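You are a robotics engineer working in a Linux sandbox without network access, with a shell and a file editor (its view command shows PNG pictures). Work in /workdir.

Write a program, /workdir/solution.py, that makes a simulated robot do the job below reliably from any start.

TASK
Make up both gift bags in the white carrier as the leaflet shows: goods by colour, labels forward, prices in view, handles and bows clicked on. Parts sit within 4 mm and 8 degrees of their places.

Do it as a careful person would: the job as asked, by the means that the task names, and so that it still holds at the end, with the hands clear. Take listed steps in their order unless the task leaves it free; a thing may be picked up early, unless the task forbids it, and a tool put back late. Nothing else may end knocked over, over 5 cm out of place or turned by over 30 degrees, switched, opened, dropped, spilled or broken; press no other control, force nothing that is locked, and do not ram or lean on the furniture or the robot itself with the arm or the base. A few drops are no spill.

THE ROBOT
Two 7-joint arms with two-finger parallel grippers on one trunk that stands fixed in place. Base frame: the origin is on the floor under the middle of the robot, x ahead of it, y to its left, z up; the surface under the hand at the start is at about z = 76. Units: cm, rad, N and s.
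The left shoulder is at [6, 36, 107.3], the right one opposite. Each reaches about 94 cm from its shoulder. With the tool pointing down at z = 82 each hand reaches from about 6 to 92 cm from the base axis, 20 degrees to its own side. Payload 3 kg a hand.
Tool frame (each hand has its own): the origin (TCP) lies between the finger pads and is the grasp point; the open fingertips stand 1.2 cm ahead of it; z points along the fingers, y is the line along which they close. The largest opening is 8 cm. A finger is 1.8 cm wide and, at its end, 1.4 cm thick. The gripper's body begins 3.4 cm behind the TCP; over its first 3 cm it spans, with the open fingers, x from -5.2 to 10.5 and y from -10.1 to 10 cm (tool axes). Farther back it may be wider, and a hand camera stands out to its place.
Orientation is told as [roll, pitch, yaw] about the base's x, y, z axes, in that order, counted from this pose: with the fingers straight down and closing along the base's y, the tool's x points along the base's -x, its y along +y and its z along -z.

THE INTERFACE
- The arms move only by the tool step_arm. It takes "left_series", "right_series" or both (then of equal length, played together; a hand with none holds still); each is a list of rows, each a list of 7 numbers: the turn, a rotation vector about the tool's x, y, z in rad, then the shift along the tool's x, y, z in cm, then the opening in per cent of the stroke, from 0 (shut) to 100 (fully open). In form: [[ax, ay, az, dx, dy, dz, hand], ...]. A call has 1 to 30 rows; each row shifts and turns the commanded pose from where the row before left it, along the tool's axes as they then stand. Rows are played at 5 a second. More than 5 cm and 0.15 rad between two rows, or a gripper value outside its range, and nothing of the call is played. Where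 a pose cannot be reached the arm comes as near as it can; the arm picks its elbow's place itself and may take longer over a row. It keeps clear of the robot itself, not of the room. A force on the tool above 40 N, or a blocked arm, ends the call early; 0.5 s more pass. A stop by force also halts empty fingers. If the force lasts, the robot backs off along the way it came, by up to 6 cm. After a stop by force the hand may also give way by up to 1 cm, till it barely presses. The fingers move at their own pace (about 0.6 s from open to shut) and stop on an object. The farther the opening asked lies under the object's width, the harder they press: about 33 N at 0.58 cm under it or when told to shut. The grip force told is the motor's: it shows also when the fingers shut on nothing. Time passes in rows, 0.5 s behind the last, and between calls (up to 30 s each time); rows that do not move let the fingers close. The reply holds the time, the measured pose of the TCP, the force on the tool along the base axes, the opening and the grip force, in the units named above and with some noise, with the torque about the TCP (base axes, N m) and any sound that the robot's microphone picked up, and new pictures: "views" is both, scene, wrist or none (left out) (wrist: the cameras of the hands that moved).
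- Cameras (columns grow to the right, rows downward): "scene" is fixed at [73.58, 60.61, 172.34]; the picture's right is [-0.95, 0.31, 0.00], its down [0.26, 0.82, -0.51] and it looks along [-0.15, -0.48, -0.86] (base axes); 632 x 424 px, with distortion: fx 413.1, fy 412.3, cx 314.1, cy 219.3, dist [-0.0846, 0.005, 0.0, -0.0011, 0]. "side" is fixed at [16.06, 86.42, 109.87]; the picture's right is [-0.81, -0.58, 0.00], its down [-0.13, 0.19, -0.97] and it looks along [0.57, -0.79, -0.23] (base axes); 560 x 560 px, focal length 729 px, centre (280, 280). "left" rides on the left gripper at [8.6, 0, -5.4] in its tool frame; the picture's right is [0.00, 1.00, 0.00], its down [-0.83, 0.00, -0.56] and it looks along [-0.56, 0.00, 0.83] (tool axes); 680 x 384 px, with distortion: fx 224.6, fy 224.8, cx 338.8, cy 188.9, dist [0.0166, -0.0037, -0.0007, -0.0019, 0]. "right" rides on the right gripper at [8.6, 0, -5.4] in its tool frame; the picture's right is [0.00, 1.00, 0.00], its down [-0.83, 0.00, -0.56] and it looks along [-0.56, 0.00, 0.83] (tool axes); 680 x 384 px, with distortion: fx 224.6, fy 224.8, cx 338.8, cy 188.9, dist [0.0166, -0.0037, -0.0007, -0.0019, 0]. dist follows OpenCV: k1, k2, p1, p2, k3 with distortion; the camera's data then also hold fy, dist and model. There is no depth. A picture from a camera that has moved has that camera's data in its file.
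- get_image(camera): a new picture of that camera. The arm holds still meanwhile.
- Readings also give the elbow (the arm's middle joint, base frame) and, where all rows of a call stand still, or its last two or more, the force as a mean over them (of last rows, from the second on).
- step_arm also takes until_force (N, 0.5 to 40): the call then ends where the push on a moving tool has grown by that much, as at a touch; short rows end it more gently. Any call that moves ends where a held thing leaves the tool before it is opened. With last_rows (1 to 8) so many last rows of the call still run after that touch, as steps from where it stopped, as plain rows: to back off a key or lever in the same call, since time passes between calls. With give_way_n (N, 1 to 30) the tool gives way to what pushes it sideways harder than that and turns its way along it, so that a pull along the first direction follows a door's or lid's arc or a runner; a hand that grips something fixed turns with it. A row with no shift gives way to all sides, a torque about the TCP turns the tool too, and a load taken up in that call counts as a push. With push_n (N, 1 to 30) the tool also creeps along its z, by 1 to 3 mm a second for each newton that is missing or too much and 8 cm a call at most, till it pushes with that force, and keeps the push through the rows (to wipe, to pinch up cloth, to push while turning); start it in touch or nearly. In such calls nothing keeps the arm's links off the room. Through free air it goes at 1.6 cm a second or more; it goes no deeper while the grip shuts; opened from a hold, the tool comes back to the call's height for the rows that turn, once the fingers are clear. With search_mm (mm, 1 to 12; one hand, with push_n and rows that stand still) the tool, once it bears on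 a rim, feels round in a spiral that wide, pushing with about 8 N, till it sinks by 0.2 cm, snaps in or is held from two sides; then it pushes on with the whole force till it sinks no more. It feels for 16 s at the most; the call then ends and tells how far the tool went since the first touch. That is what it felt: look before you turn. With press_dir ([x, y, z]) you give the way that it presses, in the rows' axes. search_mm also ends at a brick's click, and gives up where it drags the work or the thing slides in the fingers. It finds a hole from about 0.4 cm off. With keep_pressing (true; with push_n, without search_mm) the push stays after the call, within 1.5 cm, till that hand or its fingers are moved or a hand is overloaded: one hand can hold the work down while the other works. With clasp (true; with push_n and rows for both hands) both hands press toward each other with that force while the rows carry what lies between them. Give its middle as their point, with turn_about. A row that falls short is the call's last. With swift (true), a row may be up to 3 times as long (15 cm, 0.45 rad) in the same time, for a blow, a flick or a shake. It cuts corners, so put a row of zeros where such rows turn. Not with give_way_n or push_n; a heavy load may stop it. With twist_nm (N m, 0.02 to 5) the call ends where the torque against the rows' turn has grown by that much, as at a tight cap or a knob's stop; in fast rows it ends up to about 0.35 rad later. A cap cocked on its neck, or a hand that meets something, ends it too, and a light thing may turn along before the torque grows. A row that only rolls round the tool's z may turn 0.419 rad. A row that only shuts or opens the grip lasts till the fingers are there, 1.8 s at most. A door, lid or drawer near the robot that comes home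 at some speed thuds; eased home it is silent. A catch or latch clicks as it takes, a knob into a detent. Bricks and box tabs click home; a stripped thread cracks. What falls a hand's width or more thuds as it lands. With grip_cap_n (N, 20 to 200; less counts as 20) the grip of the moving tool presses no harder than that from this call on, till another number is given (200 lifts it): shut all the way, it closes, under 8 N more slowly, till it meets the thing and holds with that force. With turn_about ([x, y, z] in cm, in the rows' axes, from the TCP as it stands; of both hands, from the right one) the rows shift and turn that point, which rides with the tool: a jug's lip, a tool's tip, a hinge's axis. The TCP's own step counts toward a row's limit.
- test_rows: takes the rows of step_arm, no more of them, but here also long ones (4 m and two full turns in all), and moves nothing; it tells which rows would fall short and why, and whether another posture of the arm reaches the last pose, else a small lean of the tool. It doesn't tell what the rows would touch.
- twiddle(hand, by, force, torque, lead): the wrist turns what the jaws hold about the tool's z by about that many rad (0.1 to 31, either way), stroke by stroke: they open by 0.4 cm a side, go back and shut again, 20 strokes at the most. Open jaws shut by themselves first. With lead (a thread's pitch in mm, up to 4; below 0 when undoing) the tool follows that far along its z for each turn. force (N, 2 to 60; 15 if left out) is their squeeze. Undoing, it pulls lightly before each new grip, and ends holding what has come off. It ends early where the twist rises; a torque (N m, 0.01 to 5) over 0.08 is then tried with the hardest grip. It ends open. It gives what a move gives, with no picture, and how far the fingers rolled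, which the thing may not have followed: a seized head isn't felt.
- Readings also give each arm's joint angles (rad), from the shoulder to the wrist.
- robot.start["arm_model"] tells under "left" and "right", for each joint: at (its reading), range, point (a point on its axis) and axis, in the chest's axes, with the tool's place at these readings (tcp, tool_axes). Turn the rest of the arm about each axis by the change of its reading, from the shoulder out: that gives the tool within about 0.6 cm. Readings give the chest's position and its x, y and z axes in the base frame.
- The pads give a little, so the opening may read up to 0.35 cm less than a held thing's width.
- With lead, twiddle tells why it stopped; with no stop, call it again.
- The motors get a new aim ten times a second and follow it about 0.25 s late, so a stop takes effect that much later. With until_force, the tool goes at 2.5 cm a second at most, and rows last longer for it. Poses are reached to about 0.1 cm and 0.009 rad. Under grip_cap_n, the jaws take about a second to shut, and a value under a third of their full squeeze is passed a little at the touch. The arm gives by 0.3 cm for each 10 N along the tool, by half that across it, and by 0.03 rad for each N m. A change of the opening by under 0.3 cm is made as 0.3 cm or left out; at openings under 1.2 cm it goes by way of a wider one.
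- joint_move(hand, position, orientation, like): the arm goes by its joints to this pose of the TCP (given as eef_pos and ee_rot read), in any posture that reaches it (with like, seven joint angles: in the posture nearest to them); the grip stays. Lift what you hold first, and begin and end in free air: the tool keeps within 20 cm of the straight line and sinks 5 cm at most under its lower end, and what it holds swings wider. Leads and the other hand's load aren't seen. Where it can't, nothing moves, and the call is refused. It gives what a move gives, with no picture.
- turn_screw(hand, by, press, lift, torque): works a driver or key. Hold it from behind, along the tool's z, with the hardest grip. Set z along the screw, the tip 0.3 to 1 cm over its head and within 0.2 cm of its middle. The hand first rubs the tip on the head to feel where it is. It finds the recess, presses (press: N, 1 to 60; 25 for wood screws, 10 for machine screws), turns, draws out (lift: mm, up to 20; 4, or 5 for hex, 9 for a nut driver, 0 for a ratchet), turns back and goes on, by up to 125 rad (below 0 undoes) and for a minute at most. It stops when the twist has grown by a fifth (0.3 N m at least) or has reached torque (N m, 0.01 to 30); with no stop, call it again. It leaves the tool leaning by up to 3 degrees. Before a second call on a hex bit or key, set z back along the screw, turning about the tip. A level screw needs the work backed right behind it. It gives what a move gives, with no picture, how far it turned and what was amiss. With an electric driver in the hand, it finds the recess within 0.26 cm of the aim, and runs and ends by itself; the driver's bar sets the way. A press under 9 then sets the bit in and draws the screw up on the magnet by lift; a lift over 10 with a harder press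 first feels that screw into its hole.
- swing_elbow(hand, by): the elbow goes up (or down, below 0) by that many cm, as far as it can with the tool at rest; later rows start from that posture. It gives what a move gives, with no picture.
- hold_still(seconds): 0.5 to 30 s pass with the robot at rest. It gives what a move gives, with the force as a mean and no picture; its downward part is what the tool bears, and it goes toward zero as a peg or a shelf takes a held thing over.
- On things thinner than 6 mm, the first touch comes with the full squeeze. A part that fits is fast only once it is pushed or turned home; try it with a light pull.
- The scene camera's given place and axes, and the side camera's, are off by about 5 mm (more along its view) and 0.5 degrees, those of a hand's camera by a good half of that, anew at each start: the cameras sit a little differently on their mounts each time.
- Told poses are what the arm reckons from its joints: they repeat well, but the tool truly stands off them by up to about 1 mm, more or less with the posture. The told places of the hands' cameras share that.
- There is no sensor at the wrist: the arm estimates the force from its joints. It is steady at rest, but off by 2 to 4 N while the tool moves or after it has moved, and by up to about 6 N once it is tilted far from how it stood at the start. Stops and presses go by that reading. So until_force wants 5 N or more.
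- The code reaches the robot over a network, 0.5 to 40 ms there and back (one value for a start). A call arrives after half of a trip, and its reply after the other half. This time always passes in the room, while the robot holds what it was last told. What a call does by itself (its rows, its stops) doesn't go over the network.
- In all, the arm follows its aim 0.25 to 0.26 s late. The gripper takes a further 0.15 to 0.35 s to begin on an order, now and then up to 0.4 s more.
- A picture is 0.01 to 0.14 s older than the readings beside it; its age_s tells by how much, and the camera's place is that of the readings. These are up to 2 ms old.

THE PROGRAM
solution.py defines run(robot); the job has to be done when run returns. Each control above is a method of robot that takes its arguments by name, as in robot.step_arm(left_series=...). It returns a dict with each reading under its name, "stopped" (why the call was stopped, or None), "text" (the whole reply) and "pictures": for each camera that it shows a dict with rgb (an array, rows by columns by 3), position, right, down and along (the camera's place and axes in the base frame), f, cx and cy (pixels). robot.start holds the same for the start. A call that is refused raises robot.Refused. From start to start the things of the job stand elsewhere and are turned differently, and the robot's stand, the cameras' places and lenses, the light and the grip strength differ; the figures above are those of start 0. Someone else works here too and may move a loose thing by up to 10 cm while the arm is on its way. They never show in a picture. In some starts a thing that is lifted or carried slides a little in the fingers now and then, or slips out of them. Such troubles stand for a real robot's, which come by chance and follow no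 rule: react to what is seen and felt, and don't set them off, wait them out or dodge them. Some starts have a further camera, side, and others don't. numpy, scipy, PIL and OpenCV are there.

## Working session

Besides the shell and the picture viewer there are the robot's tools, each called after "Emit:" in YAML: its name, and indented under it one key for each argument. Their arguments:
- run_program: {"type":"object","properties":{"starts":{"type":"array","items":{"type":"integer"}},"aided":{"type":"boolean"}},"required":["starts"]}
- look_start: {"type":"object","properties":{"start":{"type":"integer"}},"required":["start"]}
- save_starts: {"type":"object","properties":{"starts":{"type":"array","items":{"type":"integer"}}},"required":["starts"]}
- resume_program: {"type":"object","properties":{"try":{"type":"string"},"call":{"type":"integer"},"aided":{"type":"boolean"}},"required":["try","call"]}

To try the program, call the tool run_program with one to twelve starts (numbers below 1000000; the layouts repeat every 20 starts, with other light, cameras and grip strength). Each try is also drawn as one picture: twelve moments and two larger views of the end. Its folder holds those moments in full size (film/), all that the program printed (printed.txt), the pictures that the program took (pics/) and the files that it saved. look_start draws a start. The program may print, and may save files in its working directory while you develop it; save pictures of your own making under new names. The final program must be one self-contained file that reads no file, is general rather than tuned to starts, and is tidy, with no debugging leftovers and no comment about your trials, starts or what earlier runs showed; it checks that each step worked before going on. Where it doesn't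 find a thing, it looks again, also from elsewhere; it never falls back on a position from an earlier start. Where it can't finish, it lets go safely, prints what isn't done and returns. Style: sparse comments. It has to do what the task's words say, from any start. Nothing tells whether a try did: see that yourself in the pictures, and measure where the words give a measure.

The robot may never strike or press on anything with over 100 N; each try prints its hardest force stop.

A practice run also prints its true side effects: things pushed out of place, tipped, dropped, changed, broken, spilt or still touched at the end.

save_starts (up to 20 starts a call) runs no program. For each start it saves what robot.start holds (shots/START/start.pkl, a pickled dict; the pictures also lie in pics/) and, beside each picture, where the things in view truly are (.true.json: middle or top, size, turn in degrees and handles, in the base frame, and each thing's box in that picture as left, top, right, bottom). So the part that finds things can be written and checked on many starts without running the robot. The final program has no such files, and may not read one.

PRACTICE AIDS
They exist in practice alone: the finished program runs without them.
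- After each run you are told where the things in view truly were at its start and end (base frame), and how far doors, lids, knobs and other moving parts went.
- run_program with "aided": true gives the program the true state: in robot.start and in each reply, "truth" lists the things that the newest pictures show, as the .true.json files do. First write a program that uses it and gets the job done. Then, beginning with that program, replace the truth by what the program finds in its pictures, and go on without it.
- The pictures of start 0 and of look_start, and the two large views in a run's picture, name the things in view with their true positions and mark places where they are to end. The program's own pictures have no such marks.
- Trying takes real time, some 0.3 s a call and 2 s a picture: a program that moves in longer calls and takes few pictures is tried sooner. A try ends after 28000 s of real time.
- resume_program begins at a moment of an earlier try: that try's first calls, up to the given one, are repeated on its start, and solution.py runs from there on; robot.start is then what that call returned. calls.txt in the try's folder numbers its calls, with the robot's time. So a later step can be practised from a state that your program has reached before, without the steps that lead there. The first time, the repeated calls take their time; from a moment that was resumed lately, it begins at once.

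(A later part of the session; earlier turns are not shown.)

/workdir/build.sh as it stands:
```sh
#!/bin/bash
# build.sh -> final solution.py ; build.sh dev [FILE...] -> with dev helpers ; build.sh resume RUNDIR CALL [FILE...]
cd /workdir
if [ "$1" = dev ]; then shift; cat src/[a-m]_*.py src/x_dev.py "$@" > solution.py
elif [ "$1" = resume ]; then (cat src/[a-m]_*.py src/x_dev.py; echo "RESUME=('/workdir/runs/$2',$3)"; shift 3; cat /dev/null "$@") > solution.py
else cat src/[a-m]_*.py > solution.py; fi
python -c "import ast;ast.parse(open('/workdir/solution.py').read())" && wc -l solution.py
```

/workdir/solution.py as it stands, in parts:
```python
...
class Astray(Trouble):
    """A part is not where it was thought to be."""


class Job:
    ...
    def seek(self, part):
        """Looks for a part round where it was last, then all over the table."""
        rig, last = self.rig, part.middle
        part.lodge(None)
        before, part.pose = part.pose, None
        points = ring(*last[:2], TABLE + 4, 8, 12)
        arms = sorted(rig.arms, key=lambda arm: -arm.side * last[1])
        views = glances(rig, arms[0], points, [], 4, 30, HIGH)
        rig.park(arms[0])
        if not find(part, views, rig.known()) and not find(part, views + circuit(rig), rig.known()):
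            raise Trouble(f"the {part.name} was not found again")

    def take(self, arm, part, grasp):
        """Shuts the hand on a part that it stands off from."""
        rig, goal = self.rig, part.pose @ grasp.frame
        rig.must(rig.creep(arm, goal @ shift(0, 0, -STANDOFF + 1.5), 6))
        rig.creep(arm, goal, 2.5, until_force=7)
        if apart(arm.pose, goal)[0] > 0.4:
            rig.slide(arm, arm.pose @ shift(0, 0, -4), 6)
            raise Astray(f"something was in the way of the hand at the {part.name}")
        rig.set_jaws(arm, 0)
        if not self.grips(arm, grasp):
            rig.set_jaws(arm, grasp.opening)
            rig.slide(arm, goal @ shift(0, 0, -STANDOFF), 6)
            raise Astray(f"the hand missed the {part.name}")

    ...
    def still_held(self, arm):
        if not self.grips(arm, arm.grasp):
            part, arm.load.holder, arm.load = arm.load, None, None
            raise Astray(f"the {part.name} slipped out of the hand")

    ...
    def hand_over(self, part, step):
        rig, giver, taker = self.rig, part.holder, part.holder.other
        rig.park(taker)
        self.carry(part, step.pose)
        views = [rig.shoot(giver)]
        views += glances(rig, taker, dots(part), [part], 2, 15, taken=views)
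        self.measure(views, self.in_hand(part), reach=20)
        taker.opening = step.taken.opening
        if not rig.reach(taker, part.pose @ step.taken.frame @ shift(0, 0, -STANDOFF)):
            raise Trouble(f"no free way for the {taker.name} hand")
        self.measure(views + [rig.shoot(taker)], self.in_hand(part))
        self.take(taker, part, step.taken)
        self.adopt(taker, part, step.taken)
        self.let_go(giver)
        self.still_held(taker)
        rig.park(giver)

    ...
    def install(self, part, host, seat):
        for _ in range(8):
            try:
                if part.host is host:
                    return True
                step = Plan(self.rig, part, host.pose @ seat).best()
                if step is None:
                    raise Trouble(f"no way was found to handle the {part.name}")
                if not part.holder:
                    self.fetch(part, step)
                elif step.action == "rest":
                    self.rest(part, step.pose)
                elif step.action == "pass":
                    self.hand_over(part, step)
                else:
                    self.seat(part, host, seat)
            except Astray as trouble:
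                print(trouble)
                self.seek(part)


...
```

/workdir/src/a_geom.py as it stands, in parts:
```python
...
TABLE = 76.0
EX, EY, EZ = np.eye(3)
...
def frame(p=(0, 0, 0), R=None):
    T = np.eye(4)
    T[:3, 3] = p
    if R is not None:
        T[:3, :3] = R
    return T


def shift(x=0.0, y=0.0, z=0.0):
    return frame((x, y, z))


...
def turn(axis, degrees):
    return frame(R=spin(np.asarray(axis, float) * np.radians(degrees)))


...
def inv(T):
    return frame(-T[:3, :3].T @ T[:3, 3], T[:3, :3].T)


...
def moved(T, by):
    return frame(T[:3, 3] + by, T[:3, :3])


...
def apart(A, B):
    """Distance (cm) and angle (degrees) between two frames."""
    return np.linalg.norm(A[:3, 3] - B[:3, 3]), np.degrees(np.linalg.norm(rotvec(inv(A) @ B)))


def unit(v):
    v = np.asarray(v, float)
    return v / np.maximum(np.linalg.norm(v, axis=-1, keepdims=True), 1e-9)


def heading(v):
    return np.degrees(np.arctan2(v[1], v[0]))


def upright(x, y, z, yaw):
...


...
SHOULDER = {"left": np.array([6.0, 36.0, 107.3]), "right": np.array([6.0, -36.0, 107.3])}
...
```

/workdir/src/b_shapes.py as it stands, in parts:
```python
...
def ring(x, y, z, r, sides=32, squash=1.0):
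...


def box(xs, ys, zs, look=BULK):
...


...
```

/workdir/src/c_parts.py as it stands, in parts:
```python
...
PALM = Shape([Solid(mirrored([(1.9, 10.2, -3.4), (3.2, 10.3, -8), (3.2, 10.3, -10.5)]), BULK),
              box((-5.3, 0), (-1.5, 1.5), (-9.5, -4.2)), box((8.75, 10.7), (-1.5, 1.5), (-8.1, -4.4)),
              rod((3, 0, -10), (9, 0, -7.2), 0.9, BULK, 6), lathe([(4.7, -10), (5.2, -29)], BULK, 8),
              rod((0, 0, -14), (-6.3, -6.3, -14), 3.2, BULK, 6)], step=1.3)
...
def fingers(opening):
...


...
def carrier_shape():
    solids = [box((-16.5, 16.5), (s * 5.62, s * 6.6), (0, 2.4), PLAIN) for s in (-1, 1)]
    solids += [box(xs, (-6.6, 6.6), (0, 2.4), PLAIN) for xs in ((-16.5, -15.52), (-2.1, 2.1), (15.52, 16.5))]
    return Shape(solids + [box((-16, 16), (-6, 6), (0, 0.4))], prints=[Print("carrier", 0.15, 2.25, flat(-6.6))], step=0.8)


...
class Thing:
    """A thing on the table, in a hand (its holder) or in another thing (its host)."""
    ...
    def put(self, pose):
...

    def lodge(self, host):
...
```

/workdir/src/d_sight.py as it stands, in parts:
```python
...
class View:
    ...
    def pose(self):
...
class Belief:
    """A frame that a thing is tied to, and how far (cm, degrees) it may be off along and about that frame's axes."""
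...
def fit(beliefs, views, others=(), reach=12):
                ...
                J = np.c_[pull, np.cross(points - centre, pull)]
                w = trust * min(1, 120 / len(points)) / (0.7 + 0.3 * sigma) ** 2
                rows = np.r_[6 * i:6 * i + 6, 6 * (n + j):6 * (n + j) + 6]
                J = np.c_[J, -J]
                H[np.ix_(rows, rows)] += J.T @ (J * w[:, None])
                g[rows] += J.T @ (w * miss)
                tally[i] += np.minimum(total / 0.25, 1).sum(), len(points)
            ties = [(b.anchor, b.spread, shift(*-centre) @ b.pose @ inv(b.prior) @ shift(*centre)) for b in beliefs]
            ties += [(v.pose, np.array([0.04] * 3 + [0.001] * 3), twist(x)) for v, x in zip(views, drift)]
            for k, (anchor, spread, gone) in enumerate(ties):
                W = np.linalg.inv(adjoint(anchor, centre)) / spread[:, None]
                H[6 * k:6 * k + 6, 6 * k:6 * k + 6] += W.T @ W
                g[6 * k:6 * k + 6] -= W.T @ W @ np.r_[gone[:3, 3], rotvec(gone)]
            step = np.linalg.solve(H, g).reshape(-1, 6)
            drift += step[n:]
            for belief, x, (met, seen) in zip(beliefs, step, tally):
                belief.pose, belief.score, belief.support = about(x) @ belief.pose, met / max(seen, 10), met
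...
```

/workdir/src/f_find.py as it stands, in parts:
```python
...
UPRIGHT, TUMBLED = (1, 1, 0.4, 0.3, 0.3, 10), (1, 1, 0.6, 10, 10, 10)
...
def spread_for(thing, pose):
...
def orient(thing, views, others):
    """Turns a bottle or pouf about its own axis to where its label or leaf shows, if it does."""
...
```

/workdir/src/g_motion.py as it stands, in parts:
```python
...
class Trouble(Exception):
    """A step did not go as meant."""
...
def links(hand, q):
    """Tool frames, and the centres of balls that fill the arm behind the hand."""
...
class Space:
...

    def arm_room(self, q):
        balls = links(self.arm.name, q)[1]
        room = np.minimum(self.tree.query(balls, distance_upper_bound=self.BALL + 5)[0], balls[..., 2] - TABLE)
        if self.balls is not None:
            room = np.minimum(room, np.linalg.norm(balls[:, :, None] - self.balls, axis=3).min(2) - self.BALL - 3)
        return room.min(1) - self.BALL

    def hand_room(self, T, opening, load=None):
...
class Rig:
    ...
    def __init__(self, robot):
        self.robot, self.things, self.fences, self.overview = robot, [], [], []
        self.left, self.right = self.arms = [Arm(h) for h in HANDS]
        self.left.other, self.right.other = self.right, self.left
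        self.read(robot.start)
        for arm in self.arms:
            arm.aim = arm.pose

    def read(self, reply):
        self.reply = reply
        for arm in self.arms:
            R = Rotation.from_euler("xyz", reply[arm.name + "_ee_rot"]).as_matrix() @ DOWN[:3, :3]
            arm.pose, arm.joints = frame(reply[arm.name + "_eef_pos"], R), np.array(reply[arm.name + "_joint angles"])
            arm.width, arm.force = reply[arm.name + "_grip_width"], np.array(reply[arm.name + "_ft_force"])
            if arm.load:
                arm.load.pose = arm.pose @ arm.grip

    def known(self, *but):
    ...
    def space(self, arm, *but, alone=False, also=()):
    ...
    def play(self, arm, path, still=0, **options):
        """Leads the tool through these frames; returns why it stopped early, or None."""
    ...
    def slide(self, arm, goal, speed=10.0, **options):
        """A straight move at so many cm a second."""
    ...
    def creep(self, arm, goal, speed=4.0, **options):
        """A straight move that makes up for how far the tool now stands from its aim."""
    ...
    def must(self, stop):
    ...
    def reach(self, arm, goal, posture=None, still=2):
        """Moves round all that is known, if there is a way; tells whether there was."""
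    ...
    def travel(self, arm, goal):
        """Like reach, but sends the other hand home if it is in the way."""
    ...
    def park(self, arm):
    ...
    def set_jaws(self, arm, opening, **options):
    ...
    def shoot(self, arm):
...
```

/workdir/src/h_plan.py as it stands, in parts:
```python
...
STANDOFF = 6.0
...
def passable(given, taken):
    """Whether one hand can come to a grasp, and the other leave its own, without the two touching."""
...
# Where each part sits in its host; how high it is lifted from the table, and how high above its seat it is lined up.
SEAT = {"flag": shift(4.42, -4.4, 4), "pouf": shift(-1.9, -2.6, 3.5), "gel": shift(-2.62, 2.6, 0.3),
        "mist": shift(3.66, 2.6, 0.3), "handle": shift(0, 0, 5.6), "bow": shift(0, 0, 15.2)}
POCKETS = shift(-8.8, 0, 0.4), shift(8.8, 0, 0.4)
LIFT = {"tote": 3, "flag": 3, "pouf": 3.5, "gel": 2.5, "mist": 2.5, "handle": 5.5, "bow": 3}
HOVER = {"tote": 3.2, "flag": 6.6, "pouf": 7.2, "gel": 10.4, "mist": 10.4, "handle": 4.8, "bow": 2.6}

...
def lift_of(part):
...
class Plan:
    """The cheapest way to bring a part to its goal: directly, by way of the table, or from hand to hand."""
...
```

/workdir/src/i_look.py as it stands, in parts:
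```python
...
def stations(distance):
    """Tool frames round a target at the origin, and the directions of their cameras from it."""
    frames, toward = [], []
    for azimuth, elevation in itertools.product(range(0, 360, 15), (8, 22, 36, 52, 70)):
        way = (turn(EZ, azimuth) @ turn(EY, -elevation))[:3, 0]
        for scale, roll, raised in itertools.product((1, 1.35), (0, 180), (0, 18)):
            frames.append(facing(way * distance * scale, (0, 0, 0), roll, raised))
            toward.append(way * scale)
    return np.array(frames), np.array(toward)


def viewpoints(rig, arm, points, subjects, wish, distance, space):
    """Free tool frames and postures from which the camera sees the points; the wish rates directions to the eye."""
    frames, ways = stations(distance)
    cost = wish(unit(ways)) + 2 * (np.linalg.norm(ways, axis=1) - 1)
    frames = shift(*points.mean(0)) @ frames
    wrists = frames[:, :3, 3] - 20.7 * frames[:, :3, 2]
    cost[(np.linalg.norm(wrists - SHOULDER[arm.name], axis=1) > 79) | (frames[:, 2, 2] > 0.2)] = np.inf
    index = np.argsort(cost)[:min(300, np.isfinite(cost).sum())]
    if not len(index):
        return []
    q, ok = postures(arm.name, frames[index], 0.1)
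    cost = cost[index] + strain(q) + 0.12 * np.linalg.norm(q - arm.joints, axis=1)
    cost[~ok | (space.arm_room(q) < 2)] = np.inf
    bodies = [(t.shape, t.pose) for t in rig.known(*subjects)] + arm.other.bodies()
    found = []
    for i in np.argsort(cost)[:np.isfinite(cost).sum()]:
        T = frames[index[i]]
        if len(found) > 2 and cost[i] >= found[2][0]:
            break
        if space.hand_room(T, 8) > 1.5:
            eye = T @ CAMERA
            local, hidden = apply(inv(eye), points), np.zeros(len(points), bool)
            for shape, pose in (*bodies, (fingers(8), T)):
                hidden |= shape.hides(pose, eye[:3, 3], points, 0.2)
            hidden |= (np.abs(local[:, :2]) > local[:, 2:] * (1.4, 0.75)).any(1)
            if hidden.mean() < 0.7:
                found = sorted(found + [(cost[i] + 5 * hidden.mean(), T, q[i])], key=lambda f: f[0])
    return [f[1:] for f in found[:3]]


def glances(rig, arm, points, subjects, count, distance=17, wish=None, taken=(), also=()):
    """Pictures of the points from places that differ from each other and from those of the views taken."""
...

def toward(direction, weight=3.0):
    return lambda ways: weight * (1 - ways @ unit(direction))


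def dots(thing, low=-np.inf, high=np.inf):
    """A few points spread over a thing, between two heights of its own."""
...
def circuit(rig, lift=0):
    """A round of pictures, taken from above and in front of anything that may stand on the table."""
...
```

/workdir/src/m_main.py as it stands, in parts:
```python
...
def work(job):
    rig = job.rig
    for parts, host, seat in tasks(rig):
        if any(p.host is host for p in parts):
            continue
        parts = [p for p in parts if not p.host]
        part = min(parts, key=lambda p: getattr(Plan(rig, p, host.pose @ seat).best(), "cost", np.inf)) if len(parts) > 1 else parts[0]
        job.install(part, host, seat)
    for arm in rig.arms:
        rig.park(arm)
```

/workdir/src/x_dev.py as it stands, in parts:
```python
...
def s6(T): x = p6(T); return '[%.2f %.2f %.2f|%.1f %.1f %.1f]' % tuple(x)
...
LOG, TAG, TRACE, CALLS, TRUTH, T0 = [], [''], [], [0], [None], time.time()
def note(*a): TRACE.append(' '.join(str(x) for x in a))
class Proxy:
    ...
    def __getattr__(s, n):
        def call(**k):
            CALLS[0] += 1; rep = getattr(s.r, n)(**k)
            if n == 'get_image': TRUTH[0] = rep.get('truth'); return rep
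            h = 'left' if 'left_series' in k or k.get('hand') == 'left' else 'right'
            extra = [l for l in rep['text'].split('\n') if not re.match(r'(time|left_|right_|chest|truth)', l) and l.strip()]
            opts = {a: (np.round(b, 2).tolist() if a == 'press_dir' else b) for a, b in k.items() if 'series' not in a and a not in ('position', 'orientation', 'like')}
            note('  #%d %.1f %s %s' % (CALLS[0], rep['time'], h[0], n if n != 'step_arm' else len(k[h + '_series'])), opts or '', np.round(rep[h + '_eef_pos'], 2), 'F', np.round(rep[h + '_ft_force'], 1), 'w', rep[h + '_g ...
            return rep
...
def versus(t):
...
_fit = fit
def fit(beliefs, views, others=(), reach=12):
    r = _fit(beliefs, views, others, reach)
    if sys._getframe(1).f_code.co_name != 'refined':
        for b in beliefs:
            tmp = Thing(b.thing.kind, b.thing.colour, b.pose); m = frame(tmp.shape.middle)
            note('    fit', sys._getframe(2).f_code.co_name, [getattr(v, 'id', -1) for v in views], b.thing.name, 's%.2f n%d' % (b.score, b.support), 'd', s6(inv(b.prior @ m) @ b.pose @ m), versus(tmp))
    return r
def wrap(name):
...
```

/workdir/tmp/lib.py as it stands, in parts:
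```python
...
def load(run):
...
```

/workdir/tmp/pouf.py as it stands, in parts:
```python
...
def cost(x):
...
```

View /workdir/tmp/o.png

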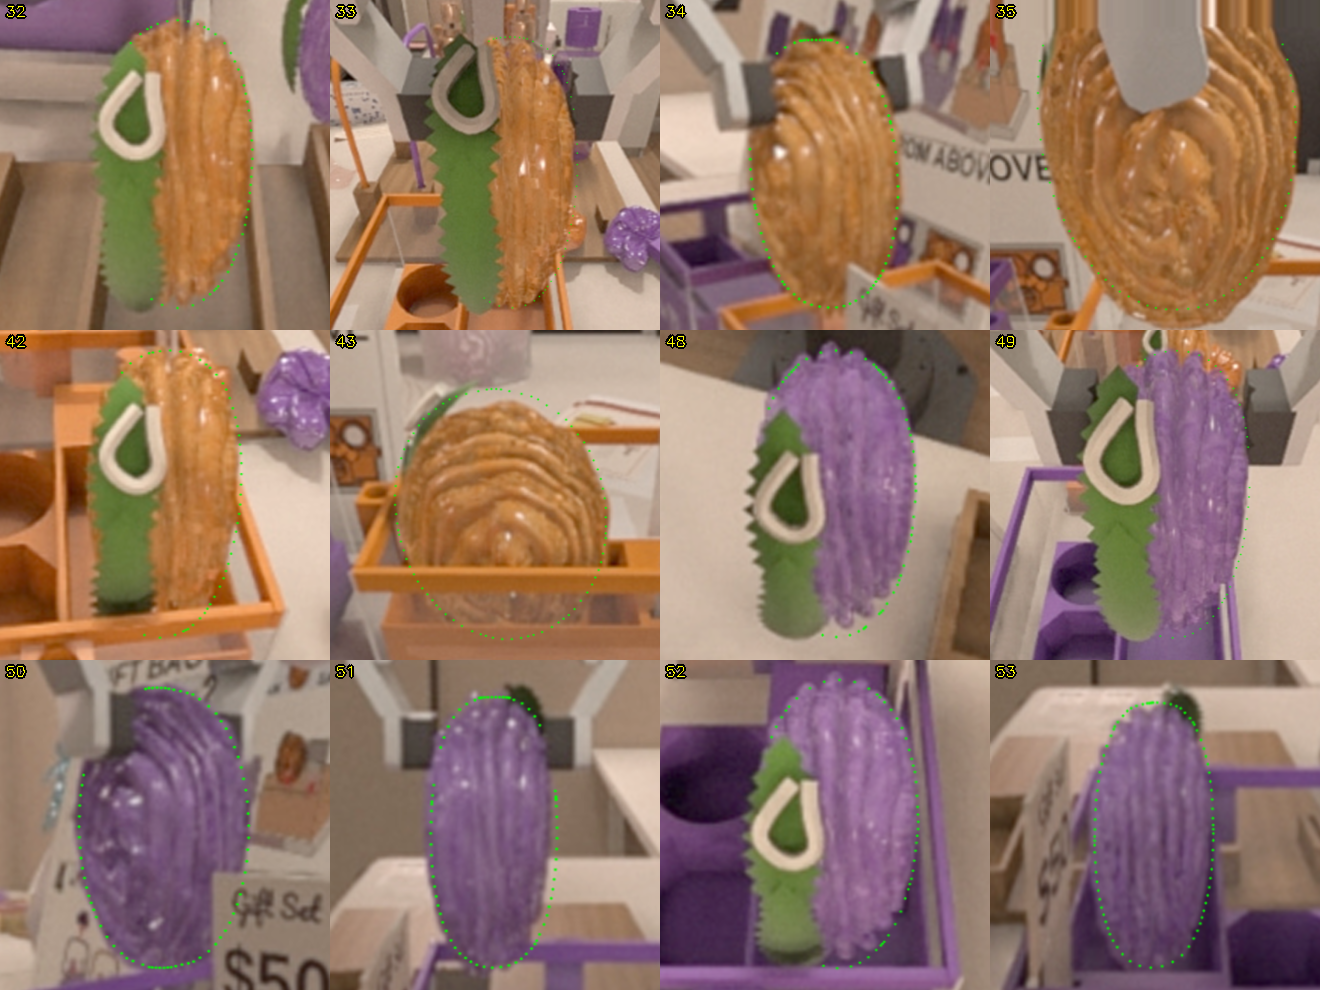

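```bash
cd /workdir && python - <<'E'
import re
def sub(f,a,b,n=1):
    s=open(f).read(); assert s.count(a)>=1,(f,a); open(f,'w').write(s.replace(a,b) if n==0 else s.replace(a,b,n))
sub('src/h_plan.py','''SEAT = {"flag": shift(4.42, -4.4, 4), "pouf": shift(-1.9, -2.6, 3.5), "gel": shift(-2.62, 2.6, 0.3),
        "mist": shift(3.66, 2.6, 0.3), "handle": shift(0, 0, 5.6), "bow": shift(0, 0, 15.2)}
POCKETS = shift(-8.8, 0, 0.4), shift(8.8, 0, 0.4)''','''SEAT = {"flag": shift(4.42, -4.4, 4.5), "pouf": shift(-1.9, -2.6, 4.5), "gel": shift(-2.62, 2.6, 0.45),
        "mist": shift(3.66, 2.6, 0.45), "handle": shift(0, 0, 5.9), "bow": shift(0, 0, 15.2)}
POCKETS = shift(-8.75, 0, 0.95), shift(8.75, 0, 0.95)''')
sub('src/h_plan.py','HOVER = {"tote": 3.2, "flag": 6.6, "pouf": 7.2, "gel": 10.4, "mist": 10.4, "handle": 4.8, "bow": 2.6}','HOVER = {"tote": 2.9, "flag": 6.2, "pouf": 6.4, "gel": 10.4, "mist": 10.4, "handle": 10, "bow": 2.8}')
sub('src/c_parts.py','box((-16, 16), (-6, 6), (0, 0.4))','box((-16, 16), (-6, 6), (0, 0.95))')
sub('src/d_sight.py','def fit(beliefs, views, others=(), reach=12):','def fit(beliefs, views, others=(), reach=12, play=0.04):')
sub('src/d_sight.py','np.array([0.04] * 3 + [0.001] * 3)','np.array([play] * 3 + [0.001] * 3)')
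sub('src/i_look.py','itertools.product((1, 1.35), (0, 180), (0, 18))','itertools.product((1, 1.35, 1.8), (0, 180), (0, 18))')
sub('src/i_look.py','''    cost[(np.linalg.norm(wrists - SHOULDER[arm.name], axis=1) > 79) | (frames[:, 2, 2] > 0.2)] = np.inf
''','''    room = np.minimum(space.ball_room(wrists), space.ball_room((wrists + 2 * frames[:, :3, 3]) / 3) + 3)
    cost[(np.linalg.norm(wrists - SHOULDER[arm.name], axis=1) > 79) | (frames[:, 2, 2] > 0.2) | (room < 2)] = np.inf
''')
sub('src/g_motion.py','''    def arm_room(self, q):
        balls = links(self.arm.name, q)[1]
        room = np.minimum(self.tree.query(balls, distance_upper_bound=self.BALL + 5)[0], balls[..., 2] - TABLE)
        if self.balls is not None:
            room = np.minimum(room, np.linalg.norm(balls[:, :, None] - self.balls, axis=3).min(2) - self.BALL - 3)
        return room.min(1) - self.BALL
''','''    def ball_room(self, balls):
        room = np.minimum(self.tree.query(balls, distance_upper_bound=self.BALL + 5)[0], balls[..., 2] - TABLE)
        if self.balls is not None:
            room = np.minimum(room, np.linalg.norm(balls[..., None, :] - self.balls, axis=-1).min(-1) - self.BALL - 2)
        return room - self.BALL

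    def arm_room(self, q):
        return self.ball_room(links(self.arm.name, q)[1]).min(1)
''')
sub('src/g_motion.py','''        self.reply = reply
''','''        self.reply = reply
        self.clicks += reply["text"].count("click")
''')
sub('src/g_motion.py','self.robot, self.things, self.fences, self.overview = robot, [], [], []','self.robot, self.things, self.fences, self.overview, self.clicks = robot, [], [], [], 0')
E
cat > src/j_track.py <<'E'


# ---------------------------------------------------------------- keeping track of things

# How far (cm, degrees) a thing may be off, along and about its own axes, or the tool's if it is held.
RESTING, LYING, SHIFTED = (0.25, 0.25, 0.1, 0.3, 0.3, 1.5), (0.25, 0.25, 0.2, 2, 2, 2), (1, 1, 0.6, 6, 6, 8)
GRIPPED, SLIPPED, RELEASED = (0.2, 0.1, 0.2, 1.2, 2, 2), (1, 0.2, 1, 3, 15, 6), (0.2, 0.2, 0.15, 2, 2, 2.5)
# The least share of its edges that pictures bear out for a thing that is where it is thought to be.
SEEN = {"carrier": 0.62, "tote": 0.42, "flag": 0.5, "pouf": 0.5, "gel": 0.33, "mist": 0.38, "handle": 0.45, "bow": 0.42}


def levelled(pose):
    return upright(*pose[:3, 3], heading(pose[:3, 0]))


def slips(part):
    """Poses that a part may have slid or swung to between the fingers."""
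    tool = part.holder.pose
    sag = unit(tool[2, :3] * (-1, 0, -1))
    return [tool @ frame(far * sag) @ turn(EY, angle) @ part.holder.grip for far in (0, 1, 2) for angle in (0, -14, 14, -32, 32)]


def track(thing, views, others, spread=None):
    """The belief that a thing has stayed put, unless a wider search explains the views clearly better."""
    held = thing.holder is not None
    anchor = thing.holder.pose if held else frame(thing.middle)
    close = spread or (GRIPPED if held else RESTING if spread_for(thing, thing.pose) is UPRIGHT else LYING)

    def trial(spread, start, reach):
        belief = Belief(thing, anchor, spread, start)
        fit([belief], views, others, reach)
        return belief

    wide = SLIPPED if held else SHIFTED
    stayed, rivals = trial(close, thing.pose, 8), [trial(wide, thing.pose, 20)]
    if held and max(stayed.score, rivals[0].score) < SEEN[thing.kind] + 0.12:
        rivals += [trial(wide, T, 14) for T in slips(thing)[1:]]
    best = max(rivals, key=lambda b: b.score)
    return trial(close, best.pose, 8) if best.score > stayed.score + 0.08 and best.support > stayed.support else stayed


def measure(things, views, others, spreads=None):
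    """Updates things that the same views show, so that they are right above all with respect to each other."""
    beliefs = []
    for thing, spread in zip(things, spreads or [None] * len(things)):
        beliefs.append(track(thing, views, others + [t for t in things if t is not thing], spread))
    if len(beliefs) > 1:
        fit(beliefs, views, others, 5, 0.1)
    for belief in beliefs[::-1]:
        if belief.score >= SEEN[belief.thing.kind]:
            belief.thing.put(belief.pose)
    return [b.thing for b in beliefs if b.score < SEEN[b.thing.kind] and b.support / max(b.score, 0.01) > 20 or b.support < 5]


def offset(part, goal):
    """How far (cm, degrees) a part's middle is from where it would be at the goal."""
    middle = frame(part.shape.middle)
    return apart(part.pose @ middle, goal @ middle)
E
cat > src/k_work.py <<'E'


# ---------------------------------------------------------------- handling the parts

# How high above its seat a part meets the rim that it has to pass.
ENTRY = {"tote": 1.45, "flag": 2.5, "pouf": 2.5, "gel": 9.05, "mist": 9.05, "handle": 3.3, "bow": 1.2}
CLICKING = ("handle", "bow")


class Astray(Trouble):
    """A thing is not where it was thought to be."""

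    def __init__(self, thing, what):
        super().__init__(f"the {thing.name} {what}")
        self.thing = thing


class Job:
    def __init__(self, rig):
        self.rig, self.shunned = rig, []

    def measure(self, views, *things, spreads=None):
        return measure(things, views, self.rig.known(*things), spreads)

    def expect(self, views, *things):
        for thing in self.measure(views, *things):
            raise Astray(thing, "is not where it was")

    def seek(self, part):
        """Looks for a thing round where it was last, then all over the table."""
        rig, last, arms = self.rig, part.middle, sorted(self.rig.arms, key=lambda arm: -arm.side * part.middle[1])
        views = []
        for arm in arms:
            if len(views) < 4 and not arm.load:
                rig.park(arm.other)
                views += glances(rig, arm, ring(*last[:2], TABLE + 4, 7, 12), [part], 5 - len(views), 26, from_above, views)
        others = rig.known(part, *part.guests)
        if not find(part, views, others) and not find(part, views + circuit(rig), others):
            part.pose = None
            raise Trouble(f"the {part.name} was not found again")
        part.lodge(None)

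    def inspect(self, part):
        """Finds a bow's pose anew from close by, as it can lie in many ways that look alike from afar."""
        rig, arm = self.rig, max(self.rig.arms, key=lambda arm: arm.side * part.middle[1])
        rig.park(arm.other)
        views = glances(rig, arm, dots(part), [part], 5, 14, from_above)
        if not find(part, views, rig.known(part)):
            raise Astray(part, "is not where it was")

    def grips(self, arm, grasp):
        return 0.5 * grasp.width - 0.03 < arm.width < grasp.width + 0.6

    def take(self, arm, part, grasp):
        """Shuts the hand on a part that it stands off from."""
        rig, goal = self.rig, part.pose @ grasp.frame
        rig.must(rig.creep(arm, goal @ shift(0, 0, 1.5 - STANDOFF), 6))
        rig.creep(arm, goal @ shift(0, 0, -1.5), 2.5, until_force=7) or rig.creep(arm, goal, 1.5, until_force=6)
        if apart(arm.pose, goal)[0] < 0.4:
            rig.set_jaws(arm, 0)
            if self.grips(arm, grasp):
                part.lodge(None)
                arm.load, arm.grasp, part.holder = part, grasp, arm
                part.put(part.pose)
                return
        self.shunned.append((arm, grasp))
        rig.set_jaws(arm, grasp.opening)
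        rig.slide(arm, goal @ shift(0, 0, -STANDOFF), 6)
        raise Astray(part, "could not be taken")

    def let_go(self, arm):
        if arm.load.holder is arm:
            arm.load.holder = None
        arm.load = None
        self.rig.set_jaws(arm, arm.grasp.opening)
        self.rig.must(self.rig.slide(arm, arm.aim @ shift(0, 0, -STANDOFF), 6))

    def still_held(self, arm):
        part = arm.load
        if part and not self.grips(arm, arm.grasp):
            part.holder = arm.load = None
            raise Astray(part, "slipped out of the hand")

    def fetch(self, part, step):
        rig, arm, grasp, lift = self.rig, step.arm, step.grasp, lift_of(part)
        rig.park(arm.other)
        arm.opening = grasp.opening
        rig.travel(arm, part.pose @ grasp.frame @ shift(0, 0, -STANDOFF))
        before = part.pose
        self.expect([rig.shoot(arm)], part)
        if np.less(offset(part, before), (0.7, 8)).all():
            self.take(arm, part, grasp)
            rig.must(rig.slide(arm, moved(arm.aim, (0, 0, lift)), 5))
            self.still_held(arm)

    def carry(self, part, pose):
        arm = part.holder
        self.rig.park(arm.other)
        self.rig.travel(arm, pose @ inv(arm.grip))
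        self.still_held(arm)

    def watch(self, part, *hosts, count=2, drop=0):
        """Measures a held part by pictures from both hands; tells whether it is held much as was thought."""
        rig, arm, before = self.rig, part.holder, part.pose
        sweep = [Thing("hand", None, moved(arm.pose, (0, 0, -f * drop)), PALM) for f in (0.5, 1)]
        points = np.vstack([dots(part)] + [dots(host, host.shape.high[2] - 3) for host in hosts])
        views = [rig.shoot(arm)]
        views += glances(rig, arm.other, points, [part, *hosts], count, 17, from_aside, views, sweep)
        if not part.faced:
            orient(part, views, rig.known(part))
            if not part.faced:
                part.put(part.pose @ turn(EZ, 120 if part.kind == "mist" else 180))
                return False
        self.expect(views, part, *hosts)
        return np.less(offset(part, before), (1.5, 10)).all()

    def rest(self, part, pose):
        rig, arm = self.rig, part.holder
        at = lambda height: moved(pose, (0, 0, height)) @ inv(arm.grip)
        self.carry(part, moved(pose, (0, 0, LIFT[part.kind])))
        if self.watch(part, count=1 + (not part.faced), drop=LIFT[part.kind]):
            rig.must(rig.creep(arm, at(1)))
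            rig.creep(arm, at(-0.8), 1, until_force=6)
            self.let_go(arm)
            part.put(upright(*part.pose[:2, 3], TABLE, heading(part.pose[:3, 0])))
            self.expect([rig.shoot(a) for a in rig.arms], part)

    def hand_over(self, part, step):
        rig, giver, taker = self.rig, part.holder, part.holder.other
        self.carry(part, step.pose)
        if self.watch(part) and passable(giver.grasp._replace(frame=inv(giver.grip)), step.taken):
            taker.opening = step.taken.opening
            if not rig.reach(taker, part.pose @ step.taken.frame @ shift(0, 0, -STANDOFF)):
                self.shunned.append((taker, step.taken))
                raise Trouble(f"no free way for the {taker.name} hand")
            self.expect([rig.shoot(a) for a in rig.arms], part)
            self.take(taker, part, step.taken)
            self.let_go(giver)
            self.still_held(taker)

    def lower(self, part, goal):
        """Lets a lined-up part down till it touches; returns how high above the goal that is."""
        rig, arm = self.rig, part.holder
        height = lambda: part.pose[2, 3] - goal[2, 3]
        entry = ENTRY[part.kind]
        for level, speed in ((entry + 1.2, 2.5), (entry + 0.3, 1.5), (entry - 0.8, 1), (0.7, 2.5), (-1, 1)):
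            if level < height() + 0.3 and rig.creep(arm, moved(goal, (0, 0, level)) @ inv(arm.grip), speed, until_force=6):
                break
        self.still_held(arm)
        return height()

    def press(self, part):
        """Presses a part home; tells whether it clicked."""
        rig, arm, before = self.rig, part.holder, self.rig.clicks
        for force in (16, 24, 30):
            rig.play(arm, [], 8, push_n=force, press_dir=(-arm.pose[2, :3]).tolist())
            if rig.clicks > before:
                return True
        return False

    def seat(self, part, host, seat):
        rig, arm, hover = self.rig, part.holder, HOVER[part.kind]
        self.carry(part, moved(host.pose @ seat, (0, 0, hover)))
        if not self.watch(part, host, drop=hover):
            return
        host.put(levelled(host.pose))
        clicks, goal = rig.clicks, host.pose @ seat
        rig.must(rig.creep(arm, moved(goal, (0, 0, hover)) @ inv(arm.grip)))
        home = self.lower(part, goal) < (0.9 if part.kind in CLICKING else 0.45)
        if home and part.kind in CLICKING:
            home = self.press(part) or rig.clicks > clicks
        if not home:
            rig.slide(arm, moved(arm.aim, (0, 0, hover - part.pose[2, 3] + goal[2, 3])), 4)
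            raise Trouble(f"the {part.name} did not go in")
        self.let_go(arm)
        part.lodge(host)
        self.measure([rig.shoot(a) for a in rig.arms], part, host, spreads=(RELEASED, None))
        host.put(levelled(host.pose))

    def install(self, part, host, seat):
        """Works a part to its seat step by step, planning anew after each; tells whether it got there."""
        self.shunned, astray = [], None
        for _ in range(14):
            try:
                if astray and not astray.holder:
                    self.seek(astray)
                astray = None
                if part.host is host:
                    return True
                step = Plan(self.rig, part, host.pose @ seat, self.shunned).best()
                if step is None:
                    print(f"no way was found to handle the {part.name}")
                    return False
                if not part.holder:
                    self.fetch(part, step)
                elif step.action == "rest":
                    self.rest(part, step.pose)
                elif step.action == "pass":
                    self.hand_over(part, step)
                else:
                    self.seat(part, host, seat)
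            except Trouble as trouble:
                print(trouble)
                astray = getattr(trouble, "thing", None)
                if part.pose is None:
                    return False
                if part.holder and not self.grips(part.holder, part.holder.grasp):
                    astray, part.holder.load, part.holder = part, None, None
        return False
E
python - <<'E'
def sub(f,a,b):
    s=open(f).read(); assert a in s,(f,a); open(f,'w').write(s.replace(a,b,1))
sub('/workdir/src/i_look.py','''def toward(direction, weight=3.0):
    return lambda ways: weight * (1 - ways @ unit(direction))
''','''def from_aside(ways):
    return 3 * ways[:, 2] ** 2


def from_above(ways):
    return 6 * (ways[:, 2] - 0.7) ** 2
''')
sub('/workdir/src/m_main.py','''        job.install(part, host, seat)
''','''        if part.kind == "bow":
            job.inspect(part)
        if not job.install(part, host, seat):
            break
''')
sub('/workdir/src/x_dev.py','''def fit(beliefs, views, others=(), reach=12):
    r = _fit(beliefs, views, others, reach)
    if sys._getframe(1).f_code.co_name != 'refined':
        for b in beliefs:
            tmp = Thing(b.thing.kind, b.thing.colour, b.pose); m = frame(tmp.shape.middle)
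            note('    fit', sys._getframe(2).f_code.co_name, [getattr(v, 'id', -1) for v in views], b.thing.name, 's%.2f n%d' % (b.score, b.support), 'd', s6(inv(b.prior @ m) @ b.pose @ m), versus(tmp))
    return r''','''SCORES = {}
def fit(beliefs, views, *a):
    r = _fit(beliefs, views, *a)
    for b in beliefs: SCORES.setdefault(b.thing, []).append(b)
    return r
_measure, _find = measure, find
def measure(things, views, others, spreads=None):
    SCORES.clear(); old = [t.pose for t in things]; r = _measure(things, views, others, spreads)
    for t, T in zip(things, old):
        m = frame(t.shape.middle); S = SCORES[t]
        note('    fit', [getattr(v, 'id', -1) for v in views], t.name, 's' + '/'.join('%.2f' % b.score for b in S[:2] + S[2:][-2:]), 'n%d' % S[-1].support, 'd', s6(inv(T @ m) @ t.pose @ m), versus(t), 'LOST' * (t in r))
    return r
def find(thing, views, others):
    SCORES.clear(); r = _find(thing, views, others)
    note('    find', thing.name, r, 's%.2f' % max([b.score for S in SCORES.values() for b in S] + [0]), s6(thing.pose) if r else '', 'unfaced' * (not thing.faced), versus(thing) if len(LOG) > 16 else '')
    return r''')
sub('/workdir/src/x_dev.py',"if not re.match(r'(time|left_|right_|chest|truth)', l)","if not re.match(r'(time|left_|right_|chest|truth|(left|right) joints allow)', l)")
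E
./build.sh resume 010_start22 262; grep -n "^262\|^261\|^263" runs/010_start22/calls.txt | cut -c1-200; head -3 runs/010_start22/calls.txt | cut -c1-200; python - <<'E'
import pickle; s=pickle.load(open('/workdir/shots/0/start.pkl','rb')); print([k for k in s]); print(s['text'][:300])
E
```

```text
2004 solution.py
261:261 502.4 s get_image
262:262 502.4 s get_image
263:263 506.9 s step_arm
1 1.2 s step_arm
2 3.2 s step_arm
3 6.0 s step_arm
['stopped', 'text', 'time', 'left_eef_pos', 'left_ee_rot', 'left_ft_force', 'left_moment', 'left_grip_width', 'left_grasp_force', 'left_joint angles', 'left_elbow', 'right_eef_pos', 'right_ee_rot', 'right_ft_force', 'right_moment', 'right_grip_width', 'right_grasp_force', 'right_joint angles', 'right_elbow', 'chest position', 'chest axes', 'pictures', 'arm_model']
time: 0.0
left_eef_pos: [53.4, 22.24, 102.51]
left_ee_rot: [0.0, 0.0, 0.0]
left_ft_force: [0.0, 0.0, 0.0]
left_moment: [0.0, 0.0, 0.0]
left_grip_width: 7.99
left_grasp_force: 0.0
left_joint angles: [0.162, -0.106, 0.117, 2.32, 0.016, 0.929, 0.271]
left_elbow: [10.51, 34.3, 139.61]
right_eef_pos: [66
```

Emit:
resume_program:
  try: "010_start22"
  call: 262
  aided: true

```text
start 22: the program ran to its end; ended at 702 s after 89 calls; force stops 0; side effects: violet handle is still touched; picture: runs/011_start22/film.png
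truly, at the start (base frame, cm): white bag carrier middle [79.0, 4.0, 77.2], turned -90.0 degrees; purple gift tote middle [80.6, 44.7, 81.5], turned -86.0 degrees; violet shower gel middle [68.2, -35.2, 85.3], turned -2.0 degrees; violet body mist middle [75.0, -29.4, 86.5], turned -90.0 degrees; purple rose pouf middle [65.3, 20.6, 80.6], turned -160.0 degrees; price flag middle [79.9, 28.9, 81.5], turned -86.0 degrees; orange gift tote middle [66.9, 43.8, 81.5], turned -86.0 degrees; citrus shower gel middle [75.0, -37.9, 85.3], turned -90.0 degrees; citrus body mist middle [80.5, -22.1, 86.5], turned -8.0 degrees; orange rose pouf middle [72.9, 29.2, 81.4], turned -86.0 degrees; price flag middle [85.4, 29.2, 81.5], turned -86.0 degrees; purple tote handle middle [84.8, -28.5, 85.0], turned -90.0 degrees; purple clip bow middle [63.4, -16.6, 78.1], turned 36.0 degrees; orange tote handle middle [90.3, -28.5, 85.0], turned -90.0 degrees; orange clip bow middle [72.5, -17.7, 78.8], turned -128.0 degrees; water glass middle [65.0, -58.3, 81.3], turned -90.0 degrees
truly, at the end (base frame, cm): white bag carrier middle [79.0, 4.0, 77.2], turned -90.0 degrees; purple gift tote middle [79.0, 12.8, 81.7], turned -90.0 degrees; violet shower gel middle [81.5, 15.4, 85.9], turned -89.0 degrees; violet body mist middle [81.7, 9.0, 87.1], turned -90.0 degrees; purple rose pouf middle [76.4, 14.8, 86.1], turned -91.0 degrees; price flag middle [74.9, -9.1, 86.2], turned -90.0 degrees; orange gift tote middle [79.1, -4.7, 81.7], turned -90.0 degrees; citrus shower gel middle [81.8, -2.0, 85.9], turned -91.0 degrees; citrus body mist middle [81.7, -8.4, 87.1], turned -91.0 degrees; orange rose pouf middle [76.1, -2.7, 86.1], turned -96.0 degrees; price flag middle [74.4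, 8.3, 86.2], turned -90.0 degrees; purple tote handle middle [82.9, 13.1, 102.1], turned -89.0 degrees; purple clip bow middle [63.4, -16.6, 78.1], turned 36.0 degrees; orange tote handle middle [90.3, -28.5, 85.0], turned -90.0 degrees; orange clip bow middle [72.5, -17.7, 78.8], turned -128.0 degrees; gift bag leaflet middle [94.2, 25.0, 90.8], turned -90.0 degrees
the purple handle did not go in
the purple handle is not where it was
the purple handle is not where it was
the purple handle is not where it was
the purple handle is not where it was
the purple handle is not where it was
the purple handle is not where it was
the purple handle is not where it was
the purple handle is not where it was
the purple handle is not where it was
no free way for the right hand
no free way for the right hand
no free way for the right hand
real 955s calls 351
```

```bash
cd /workdir; python tmp/tr.py 11 22 INSTALL -v | head -60; tail -3 runs/011_start22/printed.txt
```

```text
PURPLE HANDLE INSTALL
checkpoint 262
 purple handle fetch right seat c1.8 w0.6 [0.00 0.00 16.10|-149.1 13.0 7.6]
  #263 506.9 l 17 [40.05 44.07 111.97] F [0.1 -0.1 -0.2] w 7.99 
  #264 510.1 r 13 [81.83 -29.83 98.11] F [-1.5 0. 1.3] w 2.39 
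  #265 view 16 r
    fit [16] purple handle s0.84/0.84 n226 d [-0.09 -0.04 -0.02|-0.1 0.4 0.2] err [-0.03 0.12 0.04] yaw 0.0 t0.0/0 
  #266 511.4 r 3 [82.61 -29.55 96.69] F [-0.6 -0.4 0.1] w 2.39 
  #267 513.3 r 7 {uf7} [84.03 -28.79 94.17] F [-0.1 0.3 2.4] w 2.39 
  #268 515.1 r 6 {uf6} [84.84 -28.36 92.93] F [-1.8 0. 0.9] w 2.39 
  #269 516.4 r 2 [84.84 -28.38 92.92] F [-1.4 -0.5 1. ] w 0.68 
  #270 518.4 r 7 [84.8 -28.41 98.44] F [-2.2 0.8 -1.6] w 0.68 
 purple handle seat
  #271 524.4 r 26 [79.26 13.02 109.04] F [-2.2 -0.6 1.3] w 0.68 
  #272 view 17 r
  #273 528.9 l 18 [79.36 25.97 100.29] F [1.8 0.6 2.3] w 7.99 
  #274 view 18 l
  #275 535.3 l 26 [59.55 18.33 101.31] F [0.7 2.7 1.1] w 7.99 
  #276 view 19 l
    fit [17, 18, 19] purple handle s0.84/0.82/0.84 n567 d [-0.09 0.23 -0.07|0.3 0.5 -0.1] err [-0. 0.2 0. ] yaw -0.4 t0.1/1 
    fit [17, 18, 19] purple tote s0.69/0.68/0.69 n781 d [-0.10 -0.07 -0.06|0.0 0.2 0.3] err [0.08 0.18 0.11] yaw 0.2 t0.1/0 
  #277 536.7 r 2 [78.87 12.87 109.05] F [0.3 0. 0. ] w 0.68 
  #278 539.7 r 12 {uf6} [78.81 12.84 103.7 ] F [-3.1 0.8 1.6] w 0.5 
  #279 541.2 r 5 {uf6} [78.87 12.81 102.67] F [-2.8 -0.3 1.3] w 0.5 
  #280 543.2 r 7 {uf6} [78.92 12.87 101.61] F [-2.2 -0.9 0.7] w 0.5 
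  #281 544.7 r 5 {uf6} [78.8 12.87 99.8 ] F [-1.6 1. 1.8] w 0.5 
  #282 547.3 r 10 {uf6} [78.8 12.89 98.19] F [-0.4 1.7 1.6] w 0.5 
  #283 549.4 r 8 {'push_n': 16, 'press_dir': [0.21, 0.5, 0.84]} [78.89 12.84 94.74] F [-0.6 0. 3.8] w 0.5 
  #284 551.6 r 8 {'push_n': 24, 'press_dir': [0.21, 0.5, 0.84]} [78.91 12.93 94.63] F [-2.9 -1. 24.3] w 0.52 
  #285 553.7 r 8 {'push_n': 30, 'press_dir': [0.22, 0.52, 0.82]} [78.95 13. 94.59] F [-2.6 -2.6 30.5] w 0.52 
  #286 558.3 r 20 [79.14 13.07 106.98] F [-1.7 2.5 0.9] w 0.5 
   !! seat Trouble the purple handle did not go in
 purple handle seat
  #287 561.7 l 10 [40.1 44.1 112.08] F [-1. 0.1 -0.4] w 7.99 
  #288 563.3 r 5 [78.85 12.86 109.11] F [-0.6 0.7 -1. ] w 0.5 
  #289 view 20 r
  #290 567.9 l 15 [70.14 22.12 100.18] F [-0.3 3.3 1.8] w 7.99 
  #291 view 21 l
  #292 571.5 l 14 [79.25 25.96 100.27] F [-0.2 0.8 2.3] w 7.99 
  #293 view 22 l
    fit [20, 21, 22] purple handle s0.17/0.16/0.29/0.29 n146 d [-0.00 0.00 -0.00|0.0 0.0 0.0] err [-3.66 -0.05 -0.93] yaw -0.7 t0.2/28 LOST
    fit [20, 21, 22] purple tote s0.76/0.76/0.76 n871 d [-0.16 0.06 0.05|-0.2 0.1 0.1] err [0.03 0.24 0.16] yaw 0.3 t0.3/0 
   !! seat Astray the purple handle is not where it was
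 purple handle seat
  #294 576.9 l 16 [39.99 44.11 111.99] F [0.2 0.3 0.8] w 7.99 
  #295 579.0 r 8 [78.99 12.98 109.16] F [-0.3 1. 0.1] w 0.5 
  #296 view 23 r
  #297 582.7 l 14 [70.11 22.33 100.31] F [1.1 2.3 1.8] w 7.99 
  #298 view 24 l
  #299 586.3 l 14 [79.33 26.09 100.34] F [-1.1 0.4 0.2] w 7.99 
  #300 view 25 l
    fit [23, 24, 25] purple handle s0.16/0.18/0.30/0.30 n154 d [-0.00 -0.00 -0.00|0.0 0.0 0.0] err [-3.71 -0.05 -0.92] yaw -0.6 t0.3/28 LOST
    fit [23, 24, 25] purple tote s0.76/0.77/0.76 n844 d [0.02 -0.03 0.01|-0.1 -0.0 -0.1] err [0. 0.22 0.17] yaw 0.2 t0.3/0 
   !! seat Astray the purple handle is not where it was
 purple handle seat
  #301 591.6 l 16 [39.98 44.17 112.04] F [-0.5 -0.2 0.1] w 7.99 
  #302 593.5 r 7 [79.05 12.99 109.18] F [0.3 1. 1.2] w 0.5 
  #303 view 26 r
  #304 597.2 l 14 [70.19 22.31 100.31] F [0.1 2.1 1.3] w 7.99 
  #305 view 27 l
no free way for the right hand
no free way for the right hand
real 955s calls 351
```

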